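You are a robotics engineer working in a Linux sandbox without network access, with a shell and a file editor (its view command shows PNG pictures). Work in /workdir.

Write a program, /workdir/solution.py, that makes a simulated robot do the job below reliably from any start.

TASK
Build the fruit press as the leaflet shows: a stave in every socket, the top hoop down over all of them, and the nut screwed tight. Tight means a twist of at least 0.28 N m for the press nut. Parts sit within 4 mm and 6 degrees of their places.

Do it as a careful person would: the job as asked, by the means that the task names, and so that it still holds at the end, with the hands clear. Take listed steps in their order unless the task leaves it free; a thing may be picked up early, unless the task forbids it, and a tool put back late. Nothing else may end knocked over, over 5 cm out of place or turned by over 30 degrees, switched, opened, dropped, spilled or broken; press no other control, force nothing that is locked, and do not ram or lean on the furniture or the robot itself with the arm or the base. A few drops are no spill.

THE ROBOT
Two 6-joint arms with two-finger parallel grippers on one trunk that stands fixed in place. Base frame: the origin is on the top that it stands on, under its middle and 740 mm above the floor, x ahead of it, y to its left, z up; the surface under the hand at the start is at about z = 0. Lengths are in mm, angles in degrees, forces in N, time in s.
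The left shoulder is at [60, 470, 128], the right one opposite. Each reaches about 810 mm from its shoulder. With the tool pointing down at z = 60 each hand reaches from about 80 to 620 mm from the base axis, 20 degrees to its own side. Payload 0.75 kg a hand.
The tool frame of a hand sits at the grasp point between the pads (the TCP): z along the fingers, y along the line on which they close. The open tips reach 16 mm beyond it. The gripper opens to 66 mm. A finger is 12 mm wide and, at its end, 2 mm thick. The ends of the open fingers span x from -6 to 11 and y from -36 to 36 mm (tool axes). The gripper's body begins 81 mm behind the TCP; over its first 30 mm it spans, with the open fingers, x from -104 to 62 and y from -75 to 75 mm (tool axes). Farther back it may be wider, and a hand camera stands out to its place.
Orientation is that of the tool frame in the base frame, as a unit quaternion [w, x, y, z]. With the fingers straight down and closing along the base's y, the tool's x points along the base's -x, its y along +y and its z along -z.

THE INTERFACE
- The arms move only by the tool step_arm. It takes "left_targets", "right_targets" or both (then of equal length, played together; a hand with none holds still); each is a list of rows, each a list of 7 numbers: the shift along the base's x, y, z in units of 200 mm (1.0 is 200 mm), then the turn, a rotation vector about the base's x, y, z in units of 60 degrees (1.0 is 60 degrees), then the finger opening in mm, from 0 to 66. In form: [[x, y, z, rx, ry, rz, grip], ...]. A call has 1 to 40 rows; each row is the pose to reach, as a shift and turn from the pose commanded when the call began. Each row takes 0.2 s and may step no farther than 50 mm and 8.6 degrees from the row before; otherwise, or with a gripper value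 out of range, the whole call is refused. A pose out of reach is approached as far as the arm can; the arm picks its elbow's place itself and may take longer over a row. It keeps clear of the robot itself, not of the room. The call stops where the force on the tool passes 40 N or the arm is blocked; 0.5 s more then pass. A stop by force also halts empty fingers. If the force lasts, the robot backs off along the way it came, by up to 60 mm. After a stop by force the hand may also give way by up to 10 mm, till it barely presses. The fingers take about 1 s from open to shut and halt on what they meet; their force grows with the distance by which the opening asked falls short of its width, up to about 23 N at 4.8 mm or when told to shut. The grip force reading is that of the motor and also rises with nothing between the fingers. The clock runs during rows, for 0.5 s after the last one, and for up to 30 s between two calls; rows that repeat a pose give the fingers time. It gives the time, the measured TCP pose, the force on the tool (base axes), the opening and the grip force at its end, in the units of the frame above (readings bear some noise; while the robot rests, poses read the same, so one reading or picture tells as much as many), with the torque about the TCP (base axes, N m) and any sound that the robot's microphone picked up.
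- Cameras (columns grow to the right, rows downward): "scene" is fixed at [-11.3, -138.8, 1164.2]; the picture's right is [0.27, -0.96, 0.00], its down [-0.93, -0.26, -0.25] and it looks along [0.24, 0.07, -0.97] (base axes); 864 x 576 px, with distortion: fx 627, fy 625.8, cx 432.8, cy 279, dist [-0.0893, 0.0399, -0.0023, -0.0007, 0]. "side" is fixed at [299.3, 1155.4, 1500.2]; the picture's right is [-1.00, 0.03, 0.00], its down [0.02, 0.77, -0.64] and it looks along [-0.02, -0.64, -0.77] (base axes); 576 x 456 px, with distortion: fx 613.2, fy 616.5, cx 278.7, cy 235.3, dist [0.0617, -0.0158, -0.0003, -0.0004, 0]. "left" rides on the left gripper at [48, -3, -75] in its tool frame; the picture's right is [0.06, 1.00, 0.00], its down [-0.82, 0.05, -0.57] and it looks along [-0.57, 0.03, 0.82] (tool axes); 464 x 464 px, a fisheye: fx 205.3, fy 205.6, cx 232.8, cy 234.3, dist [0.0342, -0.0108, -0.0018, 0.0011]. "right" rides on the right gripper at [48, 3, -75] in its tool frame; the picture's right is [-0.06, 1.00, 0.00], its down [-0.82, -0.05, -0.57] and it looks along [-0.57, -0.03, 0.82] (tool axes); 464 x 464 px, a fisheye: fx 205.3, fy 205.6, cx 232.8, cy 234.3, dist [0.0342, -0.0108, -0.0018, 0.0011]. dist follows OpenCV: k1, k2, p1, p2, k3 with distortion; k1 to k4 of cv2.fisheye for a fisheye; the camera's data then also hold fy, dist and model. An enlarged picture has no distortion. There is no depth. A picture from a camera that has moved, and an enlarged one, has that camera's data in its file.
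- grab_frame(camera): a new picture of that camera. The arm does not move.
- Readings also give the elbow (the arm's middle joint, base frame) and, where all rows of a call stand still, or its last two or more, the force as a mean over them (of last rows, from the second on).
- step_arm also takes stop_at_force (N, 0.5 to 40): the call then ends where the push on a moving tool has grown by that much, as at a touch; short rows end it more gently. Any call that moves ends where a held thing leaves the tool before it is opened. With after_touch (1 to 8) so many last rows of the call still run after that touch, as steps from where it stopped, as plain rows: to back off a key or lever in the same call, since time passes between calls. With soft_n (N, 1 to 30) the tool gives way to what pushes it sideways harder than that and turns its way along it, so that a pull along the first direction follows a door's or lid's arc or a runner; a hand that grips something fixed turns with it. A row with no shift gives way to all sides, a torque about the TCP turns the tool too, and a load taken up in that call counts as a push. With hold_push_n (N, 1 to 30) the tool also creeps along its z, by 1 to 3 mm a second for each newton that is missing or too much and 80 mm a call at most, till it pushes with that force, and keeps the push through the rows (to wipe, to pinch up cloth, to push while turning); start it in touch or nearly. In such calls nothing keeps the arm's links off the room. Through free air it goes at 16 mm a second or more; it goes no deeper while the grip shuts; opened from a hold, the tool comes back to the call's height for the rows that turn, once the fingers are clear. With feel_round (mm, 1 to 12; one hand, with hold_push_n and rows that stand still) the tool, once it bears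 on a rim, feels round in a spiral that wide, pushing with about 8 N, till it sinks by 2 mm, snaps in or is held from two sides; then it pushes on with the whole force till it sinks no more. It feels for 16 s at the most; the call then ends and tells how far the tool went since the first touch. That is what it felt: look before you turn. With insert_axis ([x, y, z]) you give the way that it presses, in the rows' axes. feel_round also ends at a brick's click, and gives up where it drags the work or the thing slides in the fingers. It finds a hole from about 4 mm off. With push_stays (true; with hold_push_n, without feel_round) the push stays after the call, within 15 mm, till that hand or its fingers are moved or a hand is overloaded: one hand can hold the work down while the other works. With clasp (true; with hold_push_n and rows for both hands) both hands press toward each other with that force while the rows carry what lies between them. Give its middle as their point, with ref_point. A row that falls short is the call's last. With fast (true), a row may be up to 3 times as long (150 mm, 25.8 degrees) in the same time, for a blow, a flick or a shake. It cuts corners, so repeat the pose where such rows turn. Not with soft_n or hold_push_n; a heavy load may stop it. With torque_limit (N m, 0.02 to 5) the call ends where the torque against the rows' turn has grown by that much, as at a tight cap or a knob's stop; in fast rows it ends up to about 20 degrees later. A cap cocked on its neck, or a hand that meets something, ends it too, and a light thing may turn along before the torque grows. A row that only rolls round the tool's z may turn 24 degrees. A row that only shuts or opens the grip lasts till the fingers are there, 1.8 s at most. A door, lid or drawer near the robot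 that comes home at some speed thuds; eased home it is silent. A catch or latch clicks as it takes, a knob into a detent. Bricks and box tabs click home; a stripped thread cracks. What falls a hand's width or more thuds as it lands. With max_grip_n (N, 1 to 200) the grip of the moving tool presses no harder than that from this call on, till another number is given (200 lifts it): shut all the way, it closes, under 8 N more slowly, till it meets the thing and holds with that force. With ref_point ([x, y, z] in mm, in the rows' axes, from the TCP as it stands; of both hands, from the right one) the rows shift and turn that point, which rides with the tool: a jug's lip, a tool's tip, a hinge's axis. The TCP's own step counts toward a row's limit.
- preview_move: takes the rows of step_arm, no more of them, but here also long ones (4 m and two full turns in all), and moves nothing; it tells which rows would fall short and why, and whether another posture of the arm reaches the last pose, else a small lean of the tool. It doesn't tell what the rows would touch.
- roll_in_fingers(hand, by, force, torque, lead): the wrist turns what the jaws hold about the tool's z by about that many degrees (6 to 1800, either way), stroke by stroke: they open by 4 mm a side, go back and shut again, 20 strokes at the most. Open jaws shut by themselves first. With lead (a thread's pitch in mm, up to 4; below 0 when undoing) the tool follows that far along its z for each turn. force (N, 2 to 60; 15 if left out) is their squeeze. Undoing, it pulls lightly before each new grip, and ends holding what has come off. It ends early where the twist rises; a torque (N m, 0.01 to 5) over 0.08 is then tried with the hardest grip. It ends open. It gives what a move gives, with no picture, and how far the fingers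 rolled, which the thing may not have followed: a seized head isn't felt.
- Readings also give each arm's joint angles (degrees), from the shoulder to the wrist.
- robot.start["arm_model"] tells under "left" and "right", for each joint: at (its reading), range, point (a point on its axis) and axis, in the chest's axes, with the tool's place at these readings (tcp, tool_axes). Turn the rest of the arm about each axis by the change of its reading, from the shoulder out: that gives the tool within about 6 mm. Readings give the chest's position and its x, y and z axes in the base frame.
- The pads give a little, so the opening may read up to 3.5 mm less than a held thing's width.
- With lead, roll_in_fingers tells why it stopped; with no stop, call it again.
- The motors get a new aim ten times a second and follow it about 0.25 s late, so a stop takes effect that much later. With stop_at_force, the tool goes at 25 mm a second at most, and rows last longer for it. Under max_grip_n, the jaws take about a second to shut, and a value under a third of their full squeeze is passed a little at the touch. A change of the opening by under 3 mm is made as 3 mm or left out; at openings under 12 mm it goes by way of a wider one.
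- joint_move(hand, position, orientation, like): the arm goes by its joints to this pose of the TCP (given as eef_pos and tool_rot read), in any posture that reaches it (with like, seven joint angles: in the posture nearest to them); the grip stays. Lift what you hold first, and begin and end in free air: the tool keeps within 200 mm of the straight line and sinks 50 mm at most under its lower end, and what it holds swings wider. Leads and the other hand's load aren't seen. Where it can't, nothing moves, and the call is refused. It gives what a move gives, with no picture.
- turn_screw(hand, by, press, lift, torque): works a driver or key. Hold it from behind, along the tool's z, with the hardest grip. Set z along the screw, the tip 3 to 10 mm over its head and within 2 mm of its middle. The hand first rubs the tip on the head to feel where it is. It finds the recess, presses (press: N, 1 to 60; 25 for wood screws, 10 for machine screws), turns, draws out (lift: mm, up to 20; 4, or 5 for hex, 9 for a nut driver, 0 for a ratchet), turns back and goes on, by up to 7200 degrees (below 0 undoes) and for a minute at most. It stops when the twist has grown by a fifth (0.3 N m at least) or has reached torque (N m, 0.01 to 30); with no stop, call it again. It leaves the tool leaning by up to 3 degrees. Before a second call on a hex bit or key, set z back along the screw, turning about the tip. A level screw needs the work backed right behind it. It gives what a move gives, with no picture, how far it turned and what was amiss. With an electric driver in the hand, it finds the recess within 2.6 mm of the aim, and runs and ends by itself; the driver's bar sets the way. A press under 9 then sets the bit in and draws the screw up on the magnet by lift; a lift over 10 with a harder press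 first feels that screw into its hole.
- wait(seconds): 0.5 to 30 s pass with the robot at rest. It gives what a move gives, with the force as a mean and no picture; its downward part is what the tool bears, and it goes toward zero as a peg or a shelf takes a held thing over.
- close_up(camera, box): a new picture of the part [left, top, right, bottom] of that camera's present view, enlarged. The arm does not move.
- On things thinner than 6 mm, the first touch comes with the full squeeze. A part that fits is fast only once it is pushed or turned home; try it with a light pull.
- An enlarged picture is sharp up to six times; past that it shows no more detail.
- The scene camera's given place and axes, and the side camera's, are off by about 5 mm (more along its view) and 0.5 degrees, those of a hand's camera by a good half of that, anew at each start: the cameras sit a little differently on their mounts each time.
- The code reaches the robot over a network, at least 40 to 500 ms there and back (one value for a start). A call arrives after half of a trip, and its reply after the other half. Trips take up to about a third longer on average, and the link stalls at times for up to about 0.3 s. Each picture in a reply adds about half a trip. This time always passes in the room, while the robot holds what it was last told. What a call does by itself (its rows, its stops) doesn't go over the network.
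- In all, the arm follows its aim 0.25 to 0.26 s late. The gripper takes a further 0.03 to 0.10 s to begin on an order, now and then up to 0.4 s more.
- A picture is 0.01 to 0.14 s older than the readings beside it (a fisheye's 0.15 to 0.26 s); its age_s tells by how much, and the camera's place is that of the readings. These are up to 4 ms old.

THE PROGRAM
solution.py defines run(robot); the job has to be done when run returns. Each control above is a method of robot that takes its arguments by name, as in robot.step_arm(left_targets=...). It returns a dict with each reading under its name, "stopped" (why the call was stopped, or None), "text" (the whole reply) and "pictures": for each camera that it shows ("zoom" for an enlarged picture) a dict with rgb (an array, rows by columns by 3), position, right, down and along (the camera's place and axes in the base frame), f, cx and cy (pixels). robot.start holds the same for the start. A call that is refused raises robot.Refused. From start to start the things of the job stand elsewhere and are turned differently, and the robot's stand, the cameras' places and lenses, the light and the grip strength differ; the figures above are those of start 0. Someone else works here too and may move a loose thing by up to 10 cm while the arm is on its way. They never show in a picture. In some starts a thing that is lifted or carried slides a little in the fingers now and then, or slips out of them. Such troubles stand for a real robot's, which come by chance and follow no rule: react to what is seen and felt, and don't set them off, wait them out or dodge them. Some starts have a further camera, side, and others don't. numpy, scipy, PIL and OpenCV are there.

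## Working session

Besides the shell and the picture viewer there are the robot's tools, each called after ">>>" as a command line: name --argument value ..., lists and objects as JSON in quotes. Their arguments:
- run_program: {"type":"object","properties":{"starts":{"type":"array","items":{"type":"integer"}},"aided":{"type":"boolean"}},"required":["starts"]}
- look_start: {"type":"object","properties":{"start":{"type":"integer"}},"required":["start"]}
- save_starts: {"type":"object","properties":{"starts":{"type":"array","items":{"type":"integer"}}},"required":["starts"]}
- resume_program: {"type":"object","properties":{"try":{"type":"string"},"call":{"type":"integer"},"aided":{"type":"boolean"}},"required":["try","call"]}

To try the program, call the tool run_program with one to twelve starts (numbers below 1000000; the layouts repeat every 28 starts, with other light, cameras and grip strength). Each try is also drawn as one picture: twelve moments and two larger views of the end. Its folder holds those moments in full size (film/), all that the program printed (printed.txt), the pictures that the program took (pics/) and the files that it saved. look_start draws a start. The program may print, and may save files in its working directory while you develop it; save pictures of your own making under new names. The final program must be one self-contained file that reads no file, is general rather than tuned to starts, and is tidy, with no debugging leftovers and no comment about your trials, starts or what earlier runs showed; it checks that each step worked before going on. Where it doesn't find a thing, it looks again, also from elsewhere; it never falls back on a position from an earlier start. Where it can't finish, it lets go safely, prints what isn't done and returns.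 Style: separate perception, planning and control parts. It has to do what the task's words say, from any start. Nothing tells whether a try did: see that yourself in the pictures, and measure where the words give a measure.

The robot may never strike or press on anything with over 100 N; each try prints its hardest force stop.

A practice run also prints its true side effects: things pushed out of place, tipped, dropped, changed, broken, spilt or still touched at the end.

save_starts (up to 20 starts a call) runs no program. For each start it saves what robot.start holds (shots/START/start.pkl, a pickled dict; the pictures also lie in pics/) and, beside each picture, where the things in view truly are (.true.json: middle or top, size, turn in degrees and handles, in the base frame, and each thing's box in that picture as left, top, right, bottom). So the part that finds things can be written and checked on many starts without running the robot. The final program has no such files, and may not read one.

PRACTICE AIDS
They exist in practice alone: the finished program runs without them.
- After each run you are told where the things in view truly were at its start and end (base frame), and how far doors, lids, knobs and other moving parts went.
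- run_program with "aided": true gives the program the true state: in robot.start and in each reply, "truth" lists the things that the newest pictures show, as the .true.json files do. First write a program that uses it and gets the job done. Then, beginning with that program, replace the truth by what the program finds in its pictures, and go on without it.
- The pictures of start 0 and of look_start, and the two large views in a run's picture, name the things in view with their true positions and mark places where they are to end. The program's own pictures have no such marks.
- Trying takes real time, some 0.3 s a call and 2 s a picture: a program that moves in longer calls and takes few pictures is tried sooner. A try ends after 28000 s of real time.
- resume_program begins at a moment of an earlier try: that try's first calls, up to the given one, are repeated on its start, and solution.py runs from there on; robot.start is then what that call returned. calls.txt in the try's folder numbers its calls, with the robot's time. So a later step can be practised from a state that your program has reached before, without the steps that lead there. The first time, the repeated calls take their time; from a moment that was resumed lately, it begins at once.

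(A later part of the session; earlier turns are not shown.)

```bash
cd /workdir; cat src/50_planning* src/52_moves*
```

```text
# =============================================================================
# Planning: free ways for an arm
# =============================================================================

def skin(solid, spacing):
    """Points spread over a solid's surface."""
    if isinstance(solid, Tube):
        levels = np.linspace(solid.bottom, solid.top, int((solid.top - solid.bottom) / spacing) + 2)
        return np.concatenate([circle(radius, z, int(6.3 * radius / spacing) + 6)
                               for radius in (solid.inner, solid.outer) if radius for z in levels])
    points = []
    for triangle in solid.corners[ConvexHull(solid.corners).simplices]:
        n = int(norm(triangle - np.roll(triangle, 1, 0)).max() / spacing) + 1
        points.append(np.array([(i, j, n - i - j) for i in range(n + 1) for j in range(n + 1 - i)]) / n @ triangle)
    points = np.concatenate(points)
    return points[np.unique(np.round(points / (0.6 * spacing)), axis=0, return_index=True)[1]]


HAND_BODY = Shape(box((-21, 21), (-77, 77), (-99, -74)), box((-34, 36), (-26, 26), (-135, -85)),
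                  box((-22, 22), (-26, 26), (-215, -135)), box((25, 67), (-11, 11), (-92, -69)),
                  Hull([(x, y, z) for y in (-23, 23) for x, z in ((-53, -114), (-98, -92), (-109, -115), (-65, -137), (-34, -125))]))
PAD = np.array([3.4, 0.0, 11.0])
BODY_SKIN = np.concatenate([skin(solid, 11) for solid in HAND_BODY.solids])
FINGER_SKIN = np.concatenate([skin(solid, 4.5) for solid in finger_shape(1).solids])


def hand_skin(opening):
    return np.r_[FINGER_SKIN + np.outer(np.sign(FINGER_SKIN[:, 1]), (0, (opening - 1) / 2, 0)), BODY_SKIN]


@functools.cache
def part_skin(kind):
    return np.concatenate([skin(solid, 8) for solid in kind.shape.solids])


@functools.cache
def footprint(kind):
    """The room on the table that a thing keeps from others."""
    points = (circle(101, 0, 24) if kind is PRESS else part_skin(kind))[:, :2]
    heights = -15, kind.shape.corners[:, 2].max() + 15
    return Shape(Hull([(*point, z) for point in points[ConvexHull(points).vertices] for z in heights]))


def limb(a, b, radius):
    """A rod from a to b, as a (shape, pose) pair."""
    z = unit(b - a)
    x = unit(np.cross(z, (0.31, 0.9, 0.3)))
    return Shape(Tube(0, radius, -0.6 * radius, norm(b - a) + 0.6 * radius)), pose(a, np.stack([x, np.cross(z, x), z], 1))


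def arm_solids(linkage, q):
    elbow, wrist, tool = linkage.frames(q)
    return [limb(linkage.shoulder, elbow, 55), limb(elbow, wrist, 50), (HAND_BODY, tool), (finger_shape(66), tool)]


def fixtures(shoulders):
    """The camera mast and the feet of the arms."""
    mast = [(Shape(Tube(0, 49, 0, 58), Tube(0, 38, 58, 95)), np.eye(4)), limb(UP * 80, np.array([-180, 0, 680]), 21)]
    foot = Shape(Tube(0, 106, 0, 9), Tube(0, 66, 0, 80), Tube(0, 52, 80, 150), box((-190, 0), (-55, 55), (0, 60)))
    return mast + [(foot, upright(*shoulder[:2])) for shoulder in shoulders]


def clearance(points, obstacles, radius=0.0):
    """How far balls round the points stay from the (shape, pose) pairs, up to 40 mm.  They may come right down to the table."""
    least = min(40.0 + radius, points[:, 2].min() + 8)
    for shape, T in obstacles:
        middle, size = shape.bounds
        near = points[norm(points - carry(T, middle)) < size + max(least, 0)]
        if len(near):
            least = min(least, shape.gap(carry(inverse(T), near)).min())
    return least - radius


def arm_clearance(arm, q, points, obstacles):
    """The clearance of the forearm and of points that ride with the tool."""
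    T = arm.calibration.tool(q)
    forearm = np.linspace(arm.linkage.frames(q)[0], carry(T, UP * -WRIST_TO_TCP), 20)
    return min(clearance(carry(T, points), obstacles), clearance(forearm, obstacles, 35))


def leaning(arm, T, pivot, least=0):
    """The posture for the tool pose, with the hand leant back about the pivot as far as the reach asks."""
    axis = unit(np.cross(T[:3, 3] - arm.linkage.shoulder, UP))
    for lean in range(least, 70, 2):
        q = arm.calibration.joints(nudged(T, np.r_[axis * lean, 0, 0, 0], pivot))
        if arm.linkage.room(q) > (4 if lean else 1):
            return q, lean
    raise Setback("a pose is out of reach")


def column(arm, q, height, point):
    """Postures from q on that lift a point of the tool straight up, slowly at first, as far as the arm can."""
    T = arm.calibration.tool(q)
    postures, risen, lean = [q], 0.0, 0
    while risen < height:
        risen = min(height, risen + np.clip(0.5 * risen, 5, 25))
        try:
            q, lean = leaning(arm, shifted(T, UP * risen), carry(T, point) + UP * risen, lean)
        except Setback:
            break
        postures.append(q)
    return postures


def swing(arm, start, goal):
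    """Postures between two others, with all joints speeding up and slowing down together."""
    count = int(1.3 * len(arm.linkage.rows_between(start, goal))) + 2
    speeds = np.minimum(np.minimum(np.arange(count), np.arange(count)[::-1]) + 0.7, 2.5)
    return list(start + np.outer(np.cumsum(speeds) / speeds.sum(), goal - start))


def route(arm, goal, points, point, obstacles):
    """The lowest free way to a posture: up, across and down.

    The points, in the tool's frame, cover the hand and what it holds.
    """
    def room(postures):
        return min(arm_clearance(arm, q, points, obstacles) for q in postures)

    ends = arm.q, goal
    lowest = [carry(arm.calibration.tool(q), points)[:, 2].min() for q in ends]
    snug = min(3.0, room(ends) - 1.5)
    ways = []
    for level in (65, 105, 140, 175, 215, 250, 290):
        up, down = [column(arm, q, level - low, point) for q, low in zip(ends, lowest)]
        across = swing(arm, up[-1], down[-1])
        ways.append((min(room(across) - 20, room(up + down) - snug), room(across), up[1:] + across + down[-2::-1]))
        if ways[-1][0] > 0:
            return ways[-1][2]
    _, gap, way = max(ways, key=lambda way: min(way[1], 25) + way[0])
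    if gap < 3:
        raise Setback("there is no free way")
    return way


def overlook(arm, point, tilt=0, roll=0, side=0):
    """The posture in which the fingers point at a place from 200 mm higher up."""
    R = (about_z(heading(point - arm.linkage.shoulder)) @ turn((side, 0, 0)) @ about_y(-tilt) @ about_z(roll)
         @ FINGERS_DOWN)
    return leaning(arm, pose(point + R[:, 2] * 200 / R[2, 2], R), point)[0]


def spanner(arm, nut, height, roll=0.0):
    """The posture with the fingers' ends astride the nut's axis, at a height over its underside."""
    point = nut[:3, 3] + UP * height
    R = about_z(heading(point - arm.linkage.shoulder)) @ FINGERS_DOWN
    return np.r_[leaning(arm, pose(point - R @ (0, 0, 6), R), point)[0][:5], roll]
# =============================================================================
# Planning: what stands where, and which arm takes it how
# =============================================================================

RELAY_COST = 10.0
WORK_AREA = (110, 600), (-480, 481)
SAFE_AREA = (20, 590), (-520, 520)


class Grasp:
    """A way to hold a part, width thick there, with the opening to come with.

    The pads meet at the point and close along the direction across.  With a
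    positive tilt the hand leans back to its camera's side.
    """

    def __init__(self, point, width, gape, across, tilt):
        R = about_z(across - 90) @ about_y(-tilt) @ FINGERS_DOWN
        self.tool = pose(np.asarray(point, float) - R @ PAD, R)
        self.width, self.gape, self.release = width, gape, width + 8
        self.cost = abs(tilt - 5) / (12 if tilt >= 0 else 8)


def grasps(point, width, gape, sides, tilts):
    return [Grasp(point, width, gape, across, tilt) for across in sides for tilt in tilts]


GRASPS = {
    STRAINER: grasps((0, 0, 10.5), 28, 56, [90], (-20, 0, 10, 20, 30)),
    LOWER_HOOP: grasps((67, 0, 12), 3.2, 28, [0, 180], (0, 10, 20, 30, 40)),
    STAVE: grasps((0, 0, STAVE_LENGTH - 11), 10, 26, [0], (-50, -20, -10, 0, 10, 20, 30, 40, 50))
    + grasps((0, 0, STAVE_LENGTH - 7), 28, 44, [90], (20, 35))
    + grasps((2, 0, STAVE_LENGTH - 11), 28, 46, [90], (-60, -50))
    + grasps((-2, 0, STAVE_LENGTH - 11), 28, 46, [90], (50, 60)),
    TOP_HOOP: grasps((58.4, 0, 10), 20, 46, [0, 180], (0, 10, 20, 30, 40)),
    PLATE: grasps((0, 0, 20), 42, 66, [90], (-20, 0, 10, 20, 30)),
    BLOCK: grasps((0, 0, 31), 40, 66, [90], range(-40, 41, 10)),
    WASHER: grasps((0, 0, 6.5), 38, 62, [90], (-30, -15, 0, 10, 20, 30)),
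    NUT: grasps((0, 0, 13), 32, 60, [90], range(-30, 31, 10)) + grasps((0, 0, 13), 32, 60, [60, 120], (-20, 0, 20)),
}


class Thing:
    """A thing with its pose, if that is known, and the seat that it is at, if any."""

    def __init__(self, kind, seat=None):
        self.kind, self.seat = kind, seat
        self.pose = self.last_pose = None
        self.fitted = self.handled = False


class Seat:
    """A place for a part on the press or a rack, or else on the table.  From the height entry on, its way down is guided."""

    def __init__(self, kind, base, offset, entry=0.0):
        self.kind, self.base, self.offset = kind, base, offset
        self.depth = entry - offset[2, 3]
        self.on_spindle = entry == SPINDLE_TOP
        self.period = 0 if kind is NUT or not base else kind.period

    @property
    def pose(self):
        return self.base.pose @ self.offset if self.base else self.offset

    def misfit(self, T):
        """How far a pose is off this seat: above 1 it does not sit properly."""
        off = inverse(self.pose) @ T
        yaw = wrap(yaw_of(off), self.period) if self.period else 0
        side = norm(carry(off, self.kind.shape.bounds[0])[:2])
        return max(side / 4, off[2, 3] / 4.5, lean_of(off) / (4.5 if self.kind is STAVE else 3), abs(yaw) / 3.5)

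    def holds(self, T):
        """Whether a part at this pose has passed the entry."""
        off = inverse(self.pose) @ T
        return norm(off[:2, 3]) < 5 and off[2, 3] < max(self.depth - 5, 2.5)


def leaflet_steps(press):
    """The seats, step by step."""
    def seat(kind, z, entry=SPINDLE_TOP, yaw=0.0, radius=0.0):
        return Seat(kind, press, upright(0, 0, z, yaw) @ upright(radius, 0), entry)

    staves = [seat(STAVE, FLOOR, SOCKET_TOP + 2, 36 * k, STAVE_CIRCLE) for k in range(-2, 8)]
    return [[seat(STRAINER, FLOOR)], [seat(LOWER_HOOP, 62, COLLAR_TOP + 1)], staves[:5], staves[5:],
            [seat(TOP_HOOP, 134.5, FLOOR + STAVE_LENGTH)], [seat(PLATE, 55)], [seat(BLOCK, 80, yaw=90)], [seat(BLOCK, 119)],
            [seat(WASHER, 158)], [seat(NUT, THREAD_START)]]


class World:
    """What is known of the things on the table."""

    def __init__(self, arms):
        self.arms = arms
        self.fixed = fixtures([arm.linkage.shoulder for arm in arms])
        self.things = [Thing(kind) for kind in STOCK]
        self.press = self.things[0]
        self.steps = leaflet_steps(self.press)
        self.seats = [seat for step in self.steps for seat in step]
        self.mishaps = collections.Counter()

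    def place(self, thing, T):
        """Notes where a thing stands.  A rack that is newly found brings its staves."""
        if thing.kind is RACK:
            thing.kind = EMPTY_RACK
            for x in RACK_SLOTS:
                self.seats.append(Seat(STAVE, thing, upright(x, 0, RACK_FLOOR), RACK_TOP))
                self.things.append(Thing(STAVE, self.seats[-1]))
        elif thing.kind is EMPTY_RACK and thing.pose is None:
            T = max(turned(T, 180), key=lambda U: U[:3, 0] @ thing.last_pose[:3, 0])
        for rider in self.riders(thing):
            rider.pose = T @ (rider.seat.offset if rider.pose is None else inverse(thing.pose) @ rider.pose)
        thing.pose = T

    def lose(self, thing):
        """Forgets where a thing is, along with what it carries."""
        for other in [thing, *self.riders(thing)]:
            other.last_pose, other.pose = other.pose, None
        thing.seat = None

    def riders(self, base):
        return [thing for thing in self.things if thing.seat and thing.seat.base is base]

    def missing(self, *kinds):
        return [thing for thing in self.things if thing.pose is None and not thing.seat and thing.kind in kinds]

    def outline(self, thing):
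        """The shape by which a thing shows in a picture, and what may hide it."""
        staves = [rider for rider in self.riders(thing) if rider.kind is STAVE and (rider.fitted or thing is not self.press)]
        if thing.kind is EMPTY_RACK:
            shape = rack_shape(tuple(stave.seat.offset[0, 3] for stave in staves))
        elif staves:
            shape = press_shape(tuple(yaw_of(stave.seat.offset) for stave in staves))
        else:
            shape = thing.kind.shape
        return shape, self.obstacles(thing, *staves)

    def known(self, *without):
        return [thing for thing in self.things if thing.pose is not None and thing not in without]

    def standing(self, *without):
        return [(thing.kind.shape, thing.pose) for thing in self.known(*without)]

    def obstacles(self, *without):
        return self.fixed + self.standing(*without)

    def has_room(self, kind, T):
        """Whether a thing could stand there beside those that are known."""
        taken = [(footprint(thing.kind), thing.pose) for thing in self.known()]
        return clearance(carry(T, np.r_[thinned(part_skin(kind), 200), [UP]]), self.fixed + taken) > -8

    def occupant(self, seat):
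        return next((thing for thing in self.things if thing.seat is seat), None)

    def filled(self, seat):
        return any(thing.seat is seat and thing.fitted for thing in self.things)

    def vacant(self, kind):
        return [seat for seat in self.seats if seat.kind is kind and seat.base.pose is not None and not self.occupant(seat)]


class Stance:
    """One way to have a part in the hand at some place: its pose, turned as suits the arm, and how far short the hand stops."""

    def __init__(self, cost=np.inf, T=None, drop=0.0):
        self.cost, self.pose, self.drop = cost, T, drop


def strain(arm, T):
    """How awkward a tool pose is for the arm."""
    q = arm.calibration.joints(T) if T[2, 2] < -0.3 else None
    room = arm.linkage.room(q)
    return np.inf if room < 3 else 20 / room + (q[3] / 50) ** 2 + (q[5] / 100) ** 2


def best_stance(arm, poses, G, rise, opening, obstacles, drops=(0,)):
    """The easiest stance with the tool at G in a part at one of the poses, from which it can go straight up by rise."""
    strains = [strain(arm, T @ G) for T in poses]
    strains = [max(low, strain(arm, shifted(T @ G, UP * rise))) if low < np.inf else low for low, T in zip(strains, poses)]
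    points, best = hand_skin(opening), Stance()
    for i in np.argsort(strains):
        for drop in drops:
            if strains[i] + drop / 25 >= best.cost:
                break
            q = arm.calibration.joints(shifted(poses[i] @ G, UP * drop))
            gap = 0 if q is None else arm_clearance(arm, q, points, obstacles)
            cost = strains[i] + drop / 25 + max(0, 7 - gap) ** 2 / 8
            if gap > 1.5 and cost < best.cost:
                best = Stance(cost, poses[i], drop)
    return best


def turned(T, period):
    return [T @ upright(0, 0, 0, yaw) for yaw in np.arange(0, 360, period or 15)]


def takings(world, thing, T):
    """For each arm and grasp, the stance in which to take a part from the pose T."""
    obstacles, poses = world.obstacles(thing), turned(T, thing.kind.period)
    if thing.kind is STAVE:
        poses += [U @ pose(UP * STAVE_LENGTH, about_y(180)) for U in poses]
    return {(arm, grasp): best_stance(arm, poses, grasp.tool, 35, grasp.gape, obstacles)
            for arm in world.arms for grasp in GRASPS[thing.kind]}


def leaving(arm, seat, G, opening, obstacles, poses=None):
    """The stance in which to leave a part at a seat.  Along a guide it may slide the last of the way by itself."""
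    drops = np.arange(0, max(min(seat.depth - 9, 75), 5) + 1, 6 if seat.depth > 30 else 2.5) if seat.base else (0,)
    return best_stance(arm, poses or turned(seat.pose, seat.period), G, max(35, seat.depth + 10), opening, obstacles, drops)


def leavings(world, seat, *without):
    """For each arm and grasp, the stance in which to leave a part at a seat."""
    obstacles = world.obstacles(world.occupant(seat), *without)
    return {(arm, grasp): leaving(arm, seat, grasp.tool, grasp.release, obstacles)
            for arm in world.arms for grasp in GRASPS[seat.kind]}


def way_out(world, arm):
    """The level shift that brings the load out from under what overhangs it."""
    points, obstacles = np.r_[carry(arm.load_pose, part_skin(arm.load.kind)), carry(arm.tool, hand_skin(arm.width))], world.obstacles()
    shifts = np.concatenate([np.zeros((1, 3))] + [circle(length, 0) for length in (12, 24, 36, 48)])
    return max(shifts, key=lambda shift: min(clearance(points + shift + UP * 6, obstacles), 5) - norm(shift) / 12)


def vantage(world, arm, T):
    """The tool pose near T from which the press and the top of its spindle show best past the hand and its load."""
    def worth(U):
        view = arm.fisheye
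        view.camera = U @ arm.calibration.mount()
        view.screens = [(finger_shape(arm.width), U), (arm.load.kind.shape, U @ arm.in_hand)]
        top = carry(world.press.pose, circle(9, SPINDLE_TOP))
        clear = (view.shows(view.pixels(top), 15) & ~view.hidden(top)).mean()
        return len(visible_edges(view, PRESS.shape, world.press.pose, world.standing(world.press))[0]) + 600 * clear

    ahead = unit(T[:3, 0] * (1, 1, 0))
    shifts = [-ahead * a + np.cross(ahead, UP) * b for a in (0, 25, 40, 55) for b in (-50, -25, 0, 25, 50)]
    return shifted(T, max(shifts, key=lambda shift: worth(shifted(T, shift)) - 3 * norm(shift)))


class Move:
    """The cheapest way to carry a thing to a seat with one arm and one grasp."""

    def __init__(self, world, thing, seat, takes, leaves):
        costs = {way: way[1].cost + takes[way].cost + leaves[way].cost + 2 * world.mishaps[way] for way in takes}
        self.arm, self.grasp = way = min(costs, key=costs.get)
        self.thing, self.seat, self.cost, self.take, self.leave = thing, seat, costs[way], takes[way], leaves[way]


def spare_seats(world, thing, worth):
    """Free places where a part can be set down to be taken anew; on the table, those of the greatest worth."""
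    if thing.kind is STAVE:
        return world.vacant(STAVE)
    return table_seats(world, thing, worth)


def table_seats(world, thing, worth):
    spots = table_grid(*WORK_AREA, 30).reshape(-1, 3)
    radius, obstacles = thing.kind.shape.bounds[1], world.obstacles(thing)
    probe = np.r_[circle(radius, 12, 24), circle(radius / 2, 12)]
    free = (spot for spot in sorted(spots, key=worth, reverse=True) if clearance(spot + probe, obstacles) > 19.9)
    return [Seat(thing.kind, None, pose(spot)) for spot in itertools.islice(free, 0, 12, 2)]


def relay(world, thing, seat, takes, leaves):
    """The first of the cheapest two moves that bring a thing to a seat by way of another place, and their cost."""
    shoulders = [min(stances, key=lambda way: stances[way].cost)[0].linkage.shoulder for stances in (takes, leaves)]
    options = [(None, np.inf)]
    for station in spare_seats(world, thing, lambda spot: -sum(abs(norm((spot - s)[:2]) - 380) ** 3 for s in shoulders)):
        first = Move(world, thing, station, takes, leavings(world, station, thing))
        if station is not seat and first.cost < np.inf:
            second = Move(world, thing, seat, takings(world, thing, first.leave.pose), leaves)
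            options.append((first, first.cost + second.cost + RELAY_COST / 2))
    return min(options, key=lambda option: option[1])


class Shove:
    """A push with shut fingers: the tool starts at G in the thing's frame and goes by the shift."""

    def __init__(self, cost, arm, thing, G, shift):
        self.cost, self.arm, self.thing, self.G, self.shift = cost, arm, thing, G, shift


def shoves(world, thing):
    """The pushes that bring a part from where it cannot be taken to where it can."""
    obstacles, body = world.obstacles(thing), carry(thing.pose, part_skin(thing.kind))
    middle, snug = body.mean(0), min(4.0, clearance(body, obstacles)) - 1
    tools = [about_z(aside) @ about_y(-28) @ about_z(roll) @ FINGERS_DOWN
             for aside in (-55, -30, 0, 30, 55) for roll in range(0, 360, 30)]
    height = max(5.0, body[:, 2].max() / 3)
    long_side = heading(np.linalg.eigh(np.cov(body[:, :2].T))[1][:, 1])
    yaws = [yaw for yaw in range(0, 360, 15) if not thing.kind.period or abs(wrap(yaw, 90)) < 20]
    for yaw, length in itertools.product(yaws, (55, 85)):
        line = upright(*middle[:2], 0, long_side + yaw)
        shift, points = line[:3, 0] * length, carry(inverse(line), body)
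        met = points[(np.abs(points[:, 1]) < 6) & (points[:, 2] > 4), 0]
        if (not len(met) or not all(low < value < high for value, (low, high) in zip(middle + shift, SAFE_AREA))
                or min(clearance(body + shift * share, obstacles) for share in (0.25, 0.5, 0.75, 1)) < snug):
            continue
        ease = min(stance.cost for stance in takings(world, thing, shifted(thing.pose, shift)).values())
        shift = line[:3, 0] * (length + 12)
        for arm, R in itertools.product(world.arms, tools) if ease < RELAY_COST else ():
            G = pose(np.array([met.min() - 12, 0, height]) - R @ (PAD[0], 0, 16), R)
            cost = ease + length / 100 + best_stance(arm, [line], G, 35, 0, world.obstacles()).cost
            for share in (0.5, 1) if cost < np.inf else ():
                cost += best_stance(arm, [shifted(line, shift * share)], G, 35, 0, obstacles).cost
            if cost < np.inf:
                yield Shove(cost, arm, thing, inverse(thing.pose) @ line @ G, shift)


def loose_takings(world, seats):
    """The takings of the parts that could fill these seats; one that sits badly in one of them comes alone."""
    loose = [thing for thing in world.known() if thing.kind is seats[0].kind and not thing.fitted]
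    return {thing: takings(world, thing, thing.pose) for thing in [t for t in loose if t.seat in seats] or loose}


def direct_move(world, seat, takes, leaves):
    return min((Move(world, thing, seat, takes[thing], leaves) for thing in takes), key=lambda move: move.cost)


def hardest(world, seats):
    """The seat to fill next: the hardest, while there is most choice of parts and of places to hand them over."""
    takes = len(seats) > 1 and loose_takings(world, seats)
    return max(seats, key=lambda seat: direct_move(world, seat, takes, leavings(world, seat)).cost) if takes else seats[0]


def next_move(world, seat):
    """The move that brings a part to the seat, or else the first of two, or else a shove."""
    takes, leaves = loose_takings(world, [seat]), leavings(world, seat)
    if not takes:
        raise Setback(f"no {seat.kind.name} is to be seen")
    move = direct_move(world, seat, takes, leaves)
    options = [(move, move.cost)]
    if move.cost > RELAY_COST:
        thing = min(takes, key=lambda thing: min(stance.cost + way[1].cost for way, stance in takes[thing].items()))
        if any(stance.cost < np.inf for stance in takes[thing].values()):
            options.append(relay(world, thing, seat, takes[thing], leaves))
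        elif not thing.seat:
            options += [(shove, shove.cost) for shove in shoves(world, thing)]
    move, cost = min(options, key=lambda option: option[1])
    if cost == np.inf:
        raise Setback(f"no arm can bring the {seat.kind.name} to its place")
    return move
```

```bash
cd /workdir; cat src/60_control* src/65_rig*
```

```text
# =============================================================================
# Control: one arm
# =============================================================================

class Arm:
    """One arm: its readings, its commanded posture and the play between the two.

    Friction lets each joint rest anywhere in a band round its command.  The
    band's middle and half width are tracked, and every move commands a joint
    beyond its goal by just that much.
    """

    STILL = np.array([0.02, 0.03, 0.03, 0.04, 0.04, 0.1])
    SCATTER = np.array([0.08, 0.15, 0.22, 0.1, 0.1, 0.15])

    def __init__(self, robot, hand):
        self.robot, self.hand = robot, hand
        start = robot.start
        self.linkage = Linkage(np.add(start["arm_model"][hand]["point"][1], start["chest position"]))
        self.read(start)
        self.fisheye = View(start["pictures"][hand])
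        self.given_mount = inverse(self.reading) @ self.fisheye.camera
        self.calibration = Calibration(self.linkage, self.given_mount)
        self.command, self.opening, self.in_step = self.linkage.joints(self.reading), 66.0, False
        self.play = np.zeros((6, 2))
        self.doubt = np.tile(np.diag([0.2, 0.12]) ** 2, (6, 1, 1))
        self.stopped = None
        self.load = self.grasp = self.in_hand = None

    def read(self, reply):
        w, x, y, z = reply[self.hand + "_tool_rot"]
        self.reading = pose(reply[self.hand + "_eef_pos"], Rotation.from_quat([x, y, z, w]).as_matrix())
        q = np.array(reply[self.hand + "_joint angles"], float)[[0, 1, 3, 4, 5, 6]]
        q *= [-1, 1, 1, -1, 1, -1] if self.hand == "left" else 1
        weights = np.r_[[1 / 0.06] * 3, [1 / 0.08] * 3]
        misfit = step_between(self.linkage.tool(q), self.reading, self.reading[:3, 3])
        rows = np.r_[self.linkage.jacobian(q) * weights[:, None], np.eye(6) / 0.04]
        self.q = q + np.linalg.lstsq(rows, np.r_[misfit * weights, np.zeros(6)], rcond=None)[0]
        self.width = reply[self.hand + "_grip_width"]
        self.twist = abs(np.dot(reply[self.hand + "_ft_torque"], self.reading[:3, 2]))
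        self.reply = reply

    @property
    def tool(self):
        return self.calibration.tool(self.q)

    @property
    def load_pose(self):
        return self.tool @ self.in_hand

    @property
    def burden(self):
        """What it holds, as a list of (shape, pose) pairs."""
        return [(self.load.kind.shape, self.load_pose)] if self.load else []

    def tool_for(self, T, z):
        """The tool pose that has the load over the pose T at the height z."""
        return shifted(T, UP * (z - T[2, 3])) @ inverse(self.in_hand)

    def look(self, points=None):
        """A picture of the hand's camera, enlarged on the points if there are any."""
        if points is None:
            picture = self.robot.grab_frame(camera=self.hand)["pictures"][self.hand]
        else:
            self.fisheye.camera = self.tool @ self.calibration.mount()
            picture = self.robot.close_up(camera=self.hand, box=self.fisheye.box_round(points))["pictures"]["zoom"]
        view = View(picture)
        misfit = step_between(self.linkage.tool(self.q), view.camera @ inverse(self.given_mount), self.linkage.tool(self.q)[:3, 3])
        self.q = self.q + np.linalg.solve(self.linkage.jacobian(self.q), misfit)
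        view.camera = self.tool @ self.calibration.mount()
        view.screens = [(finger_shape(self.width), self.tool)]
        return view

    def band(self, q):
        """Middle and half width of the range in which reading minus command comes to rest."""
        load = loads(q)
        middle = np.array([0, 0, 0.25, 0, 0.1, 0]) + np.array([0, 2.07, 0, 0.6, 0.36, 0]) * load
        half = np.array([0.14, 0.46 + 1.13 * abs(load[1]), 0.4, 0.12, 0.23, 0.24])
        return middle + self.play[:, 0], np.maximum(half + self.play[:, 1], 0.3 * half)

    def send(self, commands, **options):
        """Plays joint commands as rows, with more put in where they are too far apart."""
        rows = [q for a, b in zip([self.command, *commands], commands) for q in self.linkage.rows_between(a, b)]
        self.stopped = None
        while rows and not self.stopped:
            origin = self.linkage.tool(self.command)
            steps = [step_between(origin, self.linkage.tool(q), origin[:3, 3]) for q in rows[:40]]
            targets = [[*map(float, step[3:] / 200), *map(float, step[:3] / 60), float(self.opening)] for step in steps]
            try:
                reply = self.robot.step_arm(**{self.hand + "_targets": targets}, **options)
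            except self.robot.Refused as refusal:
                raise Setback(f"a move was refused: {refusal}") from refusal
            self.read(reply)
            self.command, rows = rows[len(steps) - 1], rows[40:]
            self.stopped = reply["stopped"] or ("out of reach" if "out of reach" in reply["text"] else None)
        if self.stopped:
            self.command, self.in_step = self.q - self.band(self.q)[0], False
        return not self.stopped

    def follow(self, path, free=True, rest=1):
        """Moves through postures.  In free air the outcome corrects the friction bands, and a stop is a setback."""
        commands, command, last, way = [], self.command, self.q, np.zeros(6)
        for q in path:
            moves = np.abs(q - last) > self.STILL
            way, last = np.where(moves, np.sign(q - last), way), np.where(moves, q, last)
            middle, half = self.band(last)
            if not commands and len(path) > 1:
                commands.append(np.where(moves, self.q - middle + 0.7 * way * half, command))
            command = np.where(way != 0, last - middle + way * half, command)
            commands.append(command.clip(JOINT_LOW + [2, 2, 12, 2, 2, 2], JOINT_HIGH - 2))
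        before = self.q
        if not self.send(commands + commands[-1:] * rest) and free:
            raise Setback(f"the {self.hand} arm was stopped: {self.stopped}")
        if free:
            self.learn(way, min(np.abs(self.q - before).max(), 40))

    def learn(self, way, travel):
        self.doubt += np.diag([0.02 + 0.002 * travel, 0.005 + 0.001 * travel]) ** 2
        middle, half = self.band(self.q)
        for j in np.flatnonzero(way):
            sight = np.array([1.0, -way[j]])
            gain = self.doubt[j] @ sight / (sight @ self.doubt[j] @ sight + (0.8 * self.SCATTER[j]) ** 2)
            self.play[j] += gain * (self.q[j] - self.command[j] - middle[j] + way[j] * half[j])
            self.doubt[j] -= np.outer(gain, sight @ self.doubt[j])

    def fall_in_step(self):
        """Makes the commanded posture known again, by a joint move on the spot."""
        T = self.linkage.tool(self.command)
        x, y, z, w = Rotation.from_matrix(T[:3, :3]).as_quat()
        with contextlib.suppress(self.robot.Refused):
            self.read(self.robot.joint_move(hand=self.hand, position=[float(v) for v in T[:3, 3]],
                                            orientation=[float(v) for v in (w, x, y, z)],
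                                            like=self.reply[self.hand + "_joint angles"]))
            self.in_step = True

    def slide(self, T, pace=6.0, **options):
        """Moves the tool along a straight line, pace mm a row."""
        start = self.tool
        step = step_between(start, T, start[:3, 3])
        count = int(max(norm(step[3:]) / pace, norm(step[:3]) / 4)) + 1
        path = [self.calibration.joints(blend(start, T, (i + 1) / count)) for i in range(count)]
        if any(q is None for q in path):
            raise Setback("a pose is out of reach")
        self.follow(path, **options)

    def trim(self, T, point, side, height=2.0, angle=1.0, along=UP):
        """Brings a point of the tool within side, height (taken along a direction) and angle of its place.

        Every joint that is moved lands a little off, so only those move that are worth it.
        """
        weights = np.eye(6) / angle
        weights[3:, 3:] = np.eye(3) / side + np.outer(along, along) * (1 / height - 1 / side)
        for _ in range(5):
            pivot = carry(self.tool, point)
            miss = weights @ step_between(self.tool, T, pivot)
            if norm(miss) < 1:
                return
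            slopes = weights @ self.linkage.jacobian(self.q, carry(self.linkage.tool(self.q), point))
            choices = []
            for used in list(itertools.product((0, 1), repeat=6))[1:]:
                part = slopes * used
                change = np.linalg.solve(part.T @ part + 0.01 * np.eye(6), part.T @ miss)
                left = np.sum((miss - part @ change) ** 2)
                choices.append((left + 0.35 * np.sum((part * self.SCATTER) ** 2), tuple(change)))
            self.follow([self.q + min(choices)[1]])

    def grip(self, opening):
        """Sets the fingers' opening with the arm at ease, pushing on nothing."""
        self.doubt[1:3, 0, 0] += 0.15 ** 2
        self.opening = opening
        self.send([self.q - self.band(self.q)[0]] * 2)

    def roll(self, angle, **options):
        """Rolls the tool on by an angle, gently; False if it was stopped."""
        shares = np.linspace(0, 1, int(abs(angle) / 6) + 2)[1:]
        return self.send([self.command + np.eye(6)[5] * angle * share for share in [*shares, 1]], **options)
# =============================================================================
# Control: getting about and looking
# =============================================================================

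PARKED = np.array([0.0, -55.0, 120.0, 0.0, 110.0, 0.0])
TABLE = (-60, 760), (-720, 720)
LOOKOUTS = [np.array([x, y * side, 90.0]) for x, y in ((170, 110), (420, 120), (220, 320), (420, 380), (260, 520))
            for side in (1, -1)]


class Rig:
    """Both arms with their cameras.  One arm works at a time, while the other is folded away."""

    def __init__(self, robot):
        self.robot = robot
        self.arms = [Arm(robot, "left"), Arm(robot, "right")]
        self.world = World(self.arms)
        self.scene_error = None

    def other(self, arm):
        return self.arms[arm is self.arms[0]]

    def nearest(self, point):
        return min(self.arms, key=lambda arm: norm(point - arm.linkage.shoulder))

    def go(self, arm, q):
        """Goes to a posture by a free way."""
        points, point, other = hand_skin(arm.width), PAD, self.other(arm)
        if arm.load:
            points, point = np.r_[points, carry(arm.in_hand, part_skin(arm.load.kind))], arm.in_hand[:3, 3]
        arm.follow(route(arm, q, points, point, self.world.obstacles() + arm_solids(other.linkage, other.q)), rest=2)
        if not arm.in_step:
            arm.fall_in_step()

    def park(self, arm):
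        if np.abs(arm.q - PARKED).max() > 5:
            self.go(arm, PARKED)

    def travel(self, arm, q):
        self.park(self.other(arm))
        self.go(arm, q)

    def hover(self, arm, T, point):
        """Travels to a tool pose, leaning back about a point of the tool if the reach asks for it."""
        self.travel(arm, leaning(arm, T, carry(T, point))[0])

    def see_fingers(self, arm):
        """Measures where the camera sits against the fingertips."""
        arm.grip(44)
        view = arm.look(carry(arm.tool, [(3, -30, 16), (3, 30, 16), (15, -40, -15), (15, 40, -15)]))
        view.screens = []
        fit = measure(view, finger_shape(arm.width), arm.tool, (0.4, 0.4, 0.4, 3, 3, 3), pivot=carry(arm.tool, (0, 0, 16)))
        if fit.support > SEEN:
            arm.calibration.seat = inverse(fit.pose) @ view.camera
        arm.grip(66)

    def see_press(self, arm):
        """Takes the arm's bearings from the press, if it is seen."""
        press, view = self.world.press, arm.look()
        shape, others = self.world.outline(press)
        pivot, spread = carry(press.pose, (0, 0, 60)), np.array([0.4, 0.4, 0.4, 2.2, 2.2, 2.2])
        if arm.calibration.is_made:
            fit = measure(view, shape, press.pose, spread, others + arm.burden, pivot)
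            if fit.support < SURE:
                wide = measure(view, shape, press.pose, 3 * spread, others + arm.burden, pivot)
                fit = wide if wide.support > fit.support + 0.07 else fit
        else:
            fit = seek_press(view, press.pose, others)
        if fit.support > SEEN:
            arm.calibration.add_sighting(arm.q, press.pose @ inverse(fit.pose) @ view.camera, fit.information, pivot)
        return fit.support > SEEN

    def calibrate(self, arm):
        """Looks at the press from four postures, unless that has been done."""
        if arm.calibration.is_made:
            return
        self.see_fingers(arm)
        for tilt, roll, side in ((15, 0, 0), (20, 80, 12), (35, -10, 0), (15, -80, -12), (25, 40, -8), (5, -40, 8), (0, 0, 0)):
            self.travel(arm, overlook(arm, carry(self.world.press.pose, (0, 0, 50)), tilt, roll, side))
            if self.see_press(arm) and arm.calibration.is_made:
                return
        raise Setback(f"the {arm.hand} hand's camera does not see the press")

    def see(self, arm, shape, starts, spread, others=(), pivot=None):
        """The pose of a shape near one of the starts, or None.  In doubt it looks again, three times as widely."""
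        best = Fit(None)
        for spread in (np.array(spread), 3 * np.array(spread)):
            view = arm.look(carry(starts[0], shape.frame(2 * spread[3])))
            for start in starts:
                best = max(best, measure(view, shape, start, spread, others, pivot), key=lambda fit: fit.support)
                if best.support > SURE:
                    return best.pose
        return best.pose if best.support > SEEN else None

    def see_load(self, arm):
        """Measures how the part sits in the fingers."""
        kind = arm.load.kind
        T = self.see(arm, kind.shape, [arm.load_pose], kind.spread(3, 2, 1.5, 1.5), pivot=carry(arm.tool, PAD))
        if T is None:
            raise Setback(f"the {kind.name} is not seen in the hand")
        arm.in_hand = inverse(arm.tool) @ T

    def locate(self, arm, thing, lean, side, height=3.0):
        """Measures a thing's pose anew.  One that is not seen is lost, unless it is on the spindle."""
        shape, others = self.world.outline(thing)
        T = self.see(arm, shape, [thing.pose], thing.kind.spread(lean, max(1.5, side / 2), side, height), others + arm.burden)
        if T is None:
            if not (thing.seat and thing.seat.on_spindle):
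                self.world.lose(thing)
            raise Setback(f"the {thing.kind.name} is not seen where it should be")
        self.world.place(thing, T)

    def scene(self):
        """The scene camera's view with both arms folded away, and a way to enlarge a part of it."""
        def enlarge(points):
            close = View(self.robot.close_up(camera="scene", box=view.box_round(points))["pictures"]["zoom"])
            close.camera = self.scene_error @ close.camera
            return close

        for arm in self.arms:
            self.park(arm)
        view = View(self.robot.grab_frame(camera="scene")["pictures"]["scene"])
        if self.scene_error is None:
            self.scene_error = misplacement(view, [arm.linkage.shoulder for arm in self.arms])
        view.camera = self.scene_error @ view.camera
        return view, enlarge

    def lookouts(self, near):
        """Views of the table with the area that each covers: the scene camera's, then the hands', the nearest first."""
        yield *self.scene(), TABLE
        for point in sorted(LOOKOUTS, key=lambda point: norm(point - near)):
            arm = self.nearest(point)
            if self.world.press.pose is not None:
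                self.calibrate(arm)
            self.travel(arm, overlook(arm, point))
            arm.grip(66)
            yield arm.look(), arm.look, [(max(low, value - 270), min(high, value + 270)) for value, (low, high) in zip(point, TABLE)]

    def spot(self, thing, view, enlarge, area):
        """Looks for a thing in one view: at the free seats if it may have slipped into one, and on the table."""
        world = self.world
        distances = {seat: norm((seat.pose - thing.last_pose)[:2, 3]) for seat in world.vacant(thing.kind) if thing.handled}
        for seat in sorted(distances, key=distances.get):
            if distances[seat] < 120:
                T = confirm(view, enlarge, thing.kind, seat.pose, 1.5, world.standing())
                if T is not None and seat.holds(shifted(T, UP * (seat.pose - T)[2, 3])):
                    thing.pose, thing.seat = seat.pose, seat
                    return
        for kind, rest in FALLEN.get(thing.kind, []) + [(thing.kind, np.eye(4))]:
            for start in candidates(view, kind, area, functools.partial(world.has_room, kind)):
                T = confirm(view, enlarge, kind, start, others=world.standing())
                if T is not None and world.has_room(kind, flat(T)):
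                    return world.place(thing, flat(T) @ rest)

    def find(self, things):
        """Looks for things from one lookout after another till all are found."""
        places = [thing.last_pose[:3, 3] for thing in things if thing.last_pose is not None]
        for lookout in self.lookouts(places[0] if places else np.zeros(3)) if things else ():
            for thing in things:
                if thing.pose is None:
                    self.spot(thing, *lookout)
            if all(thing.pose is not None for thing in things):
                return

    def review(self):
        """Checks that the loose parts still stand where they did, and looks for those that don't."""
        world = self.world
        view, enlarge = self.scene()
        parts = [thing for thing in world.known() if thing.kind in GRASPS and not thing.seat]
        gone = [part for part in parts if confirm(view, enlarge, part.kind, part.pose, others=world.standing(part)) is None]
        for part in gone:
            world.lose(part)
        self.find(gone)
```

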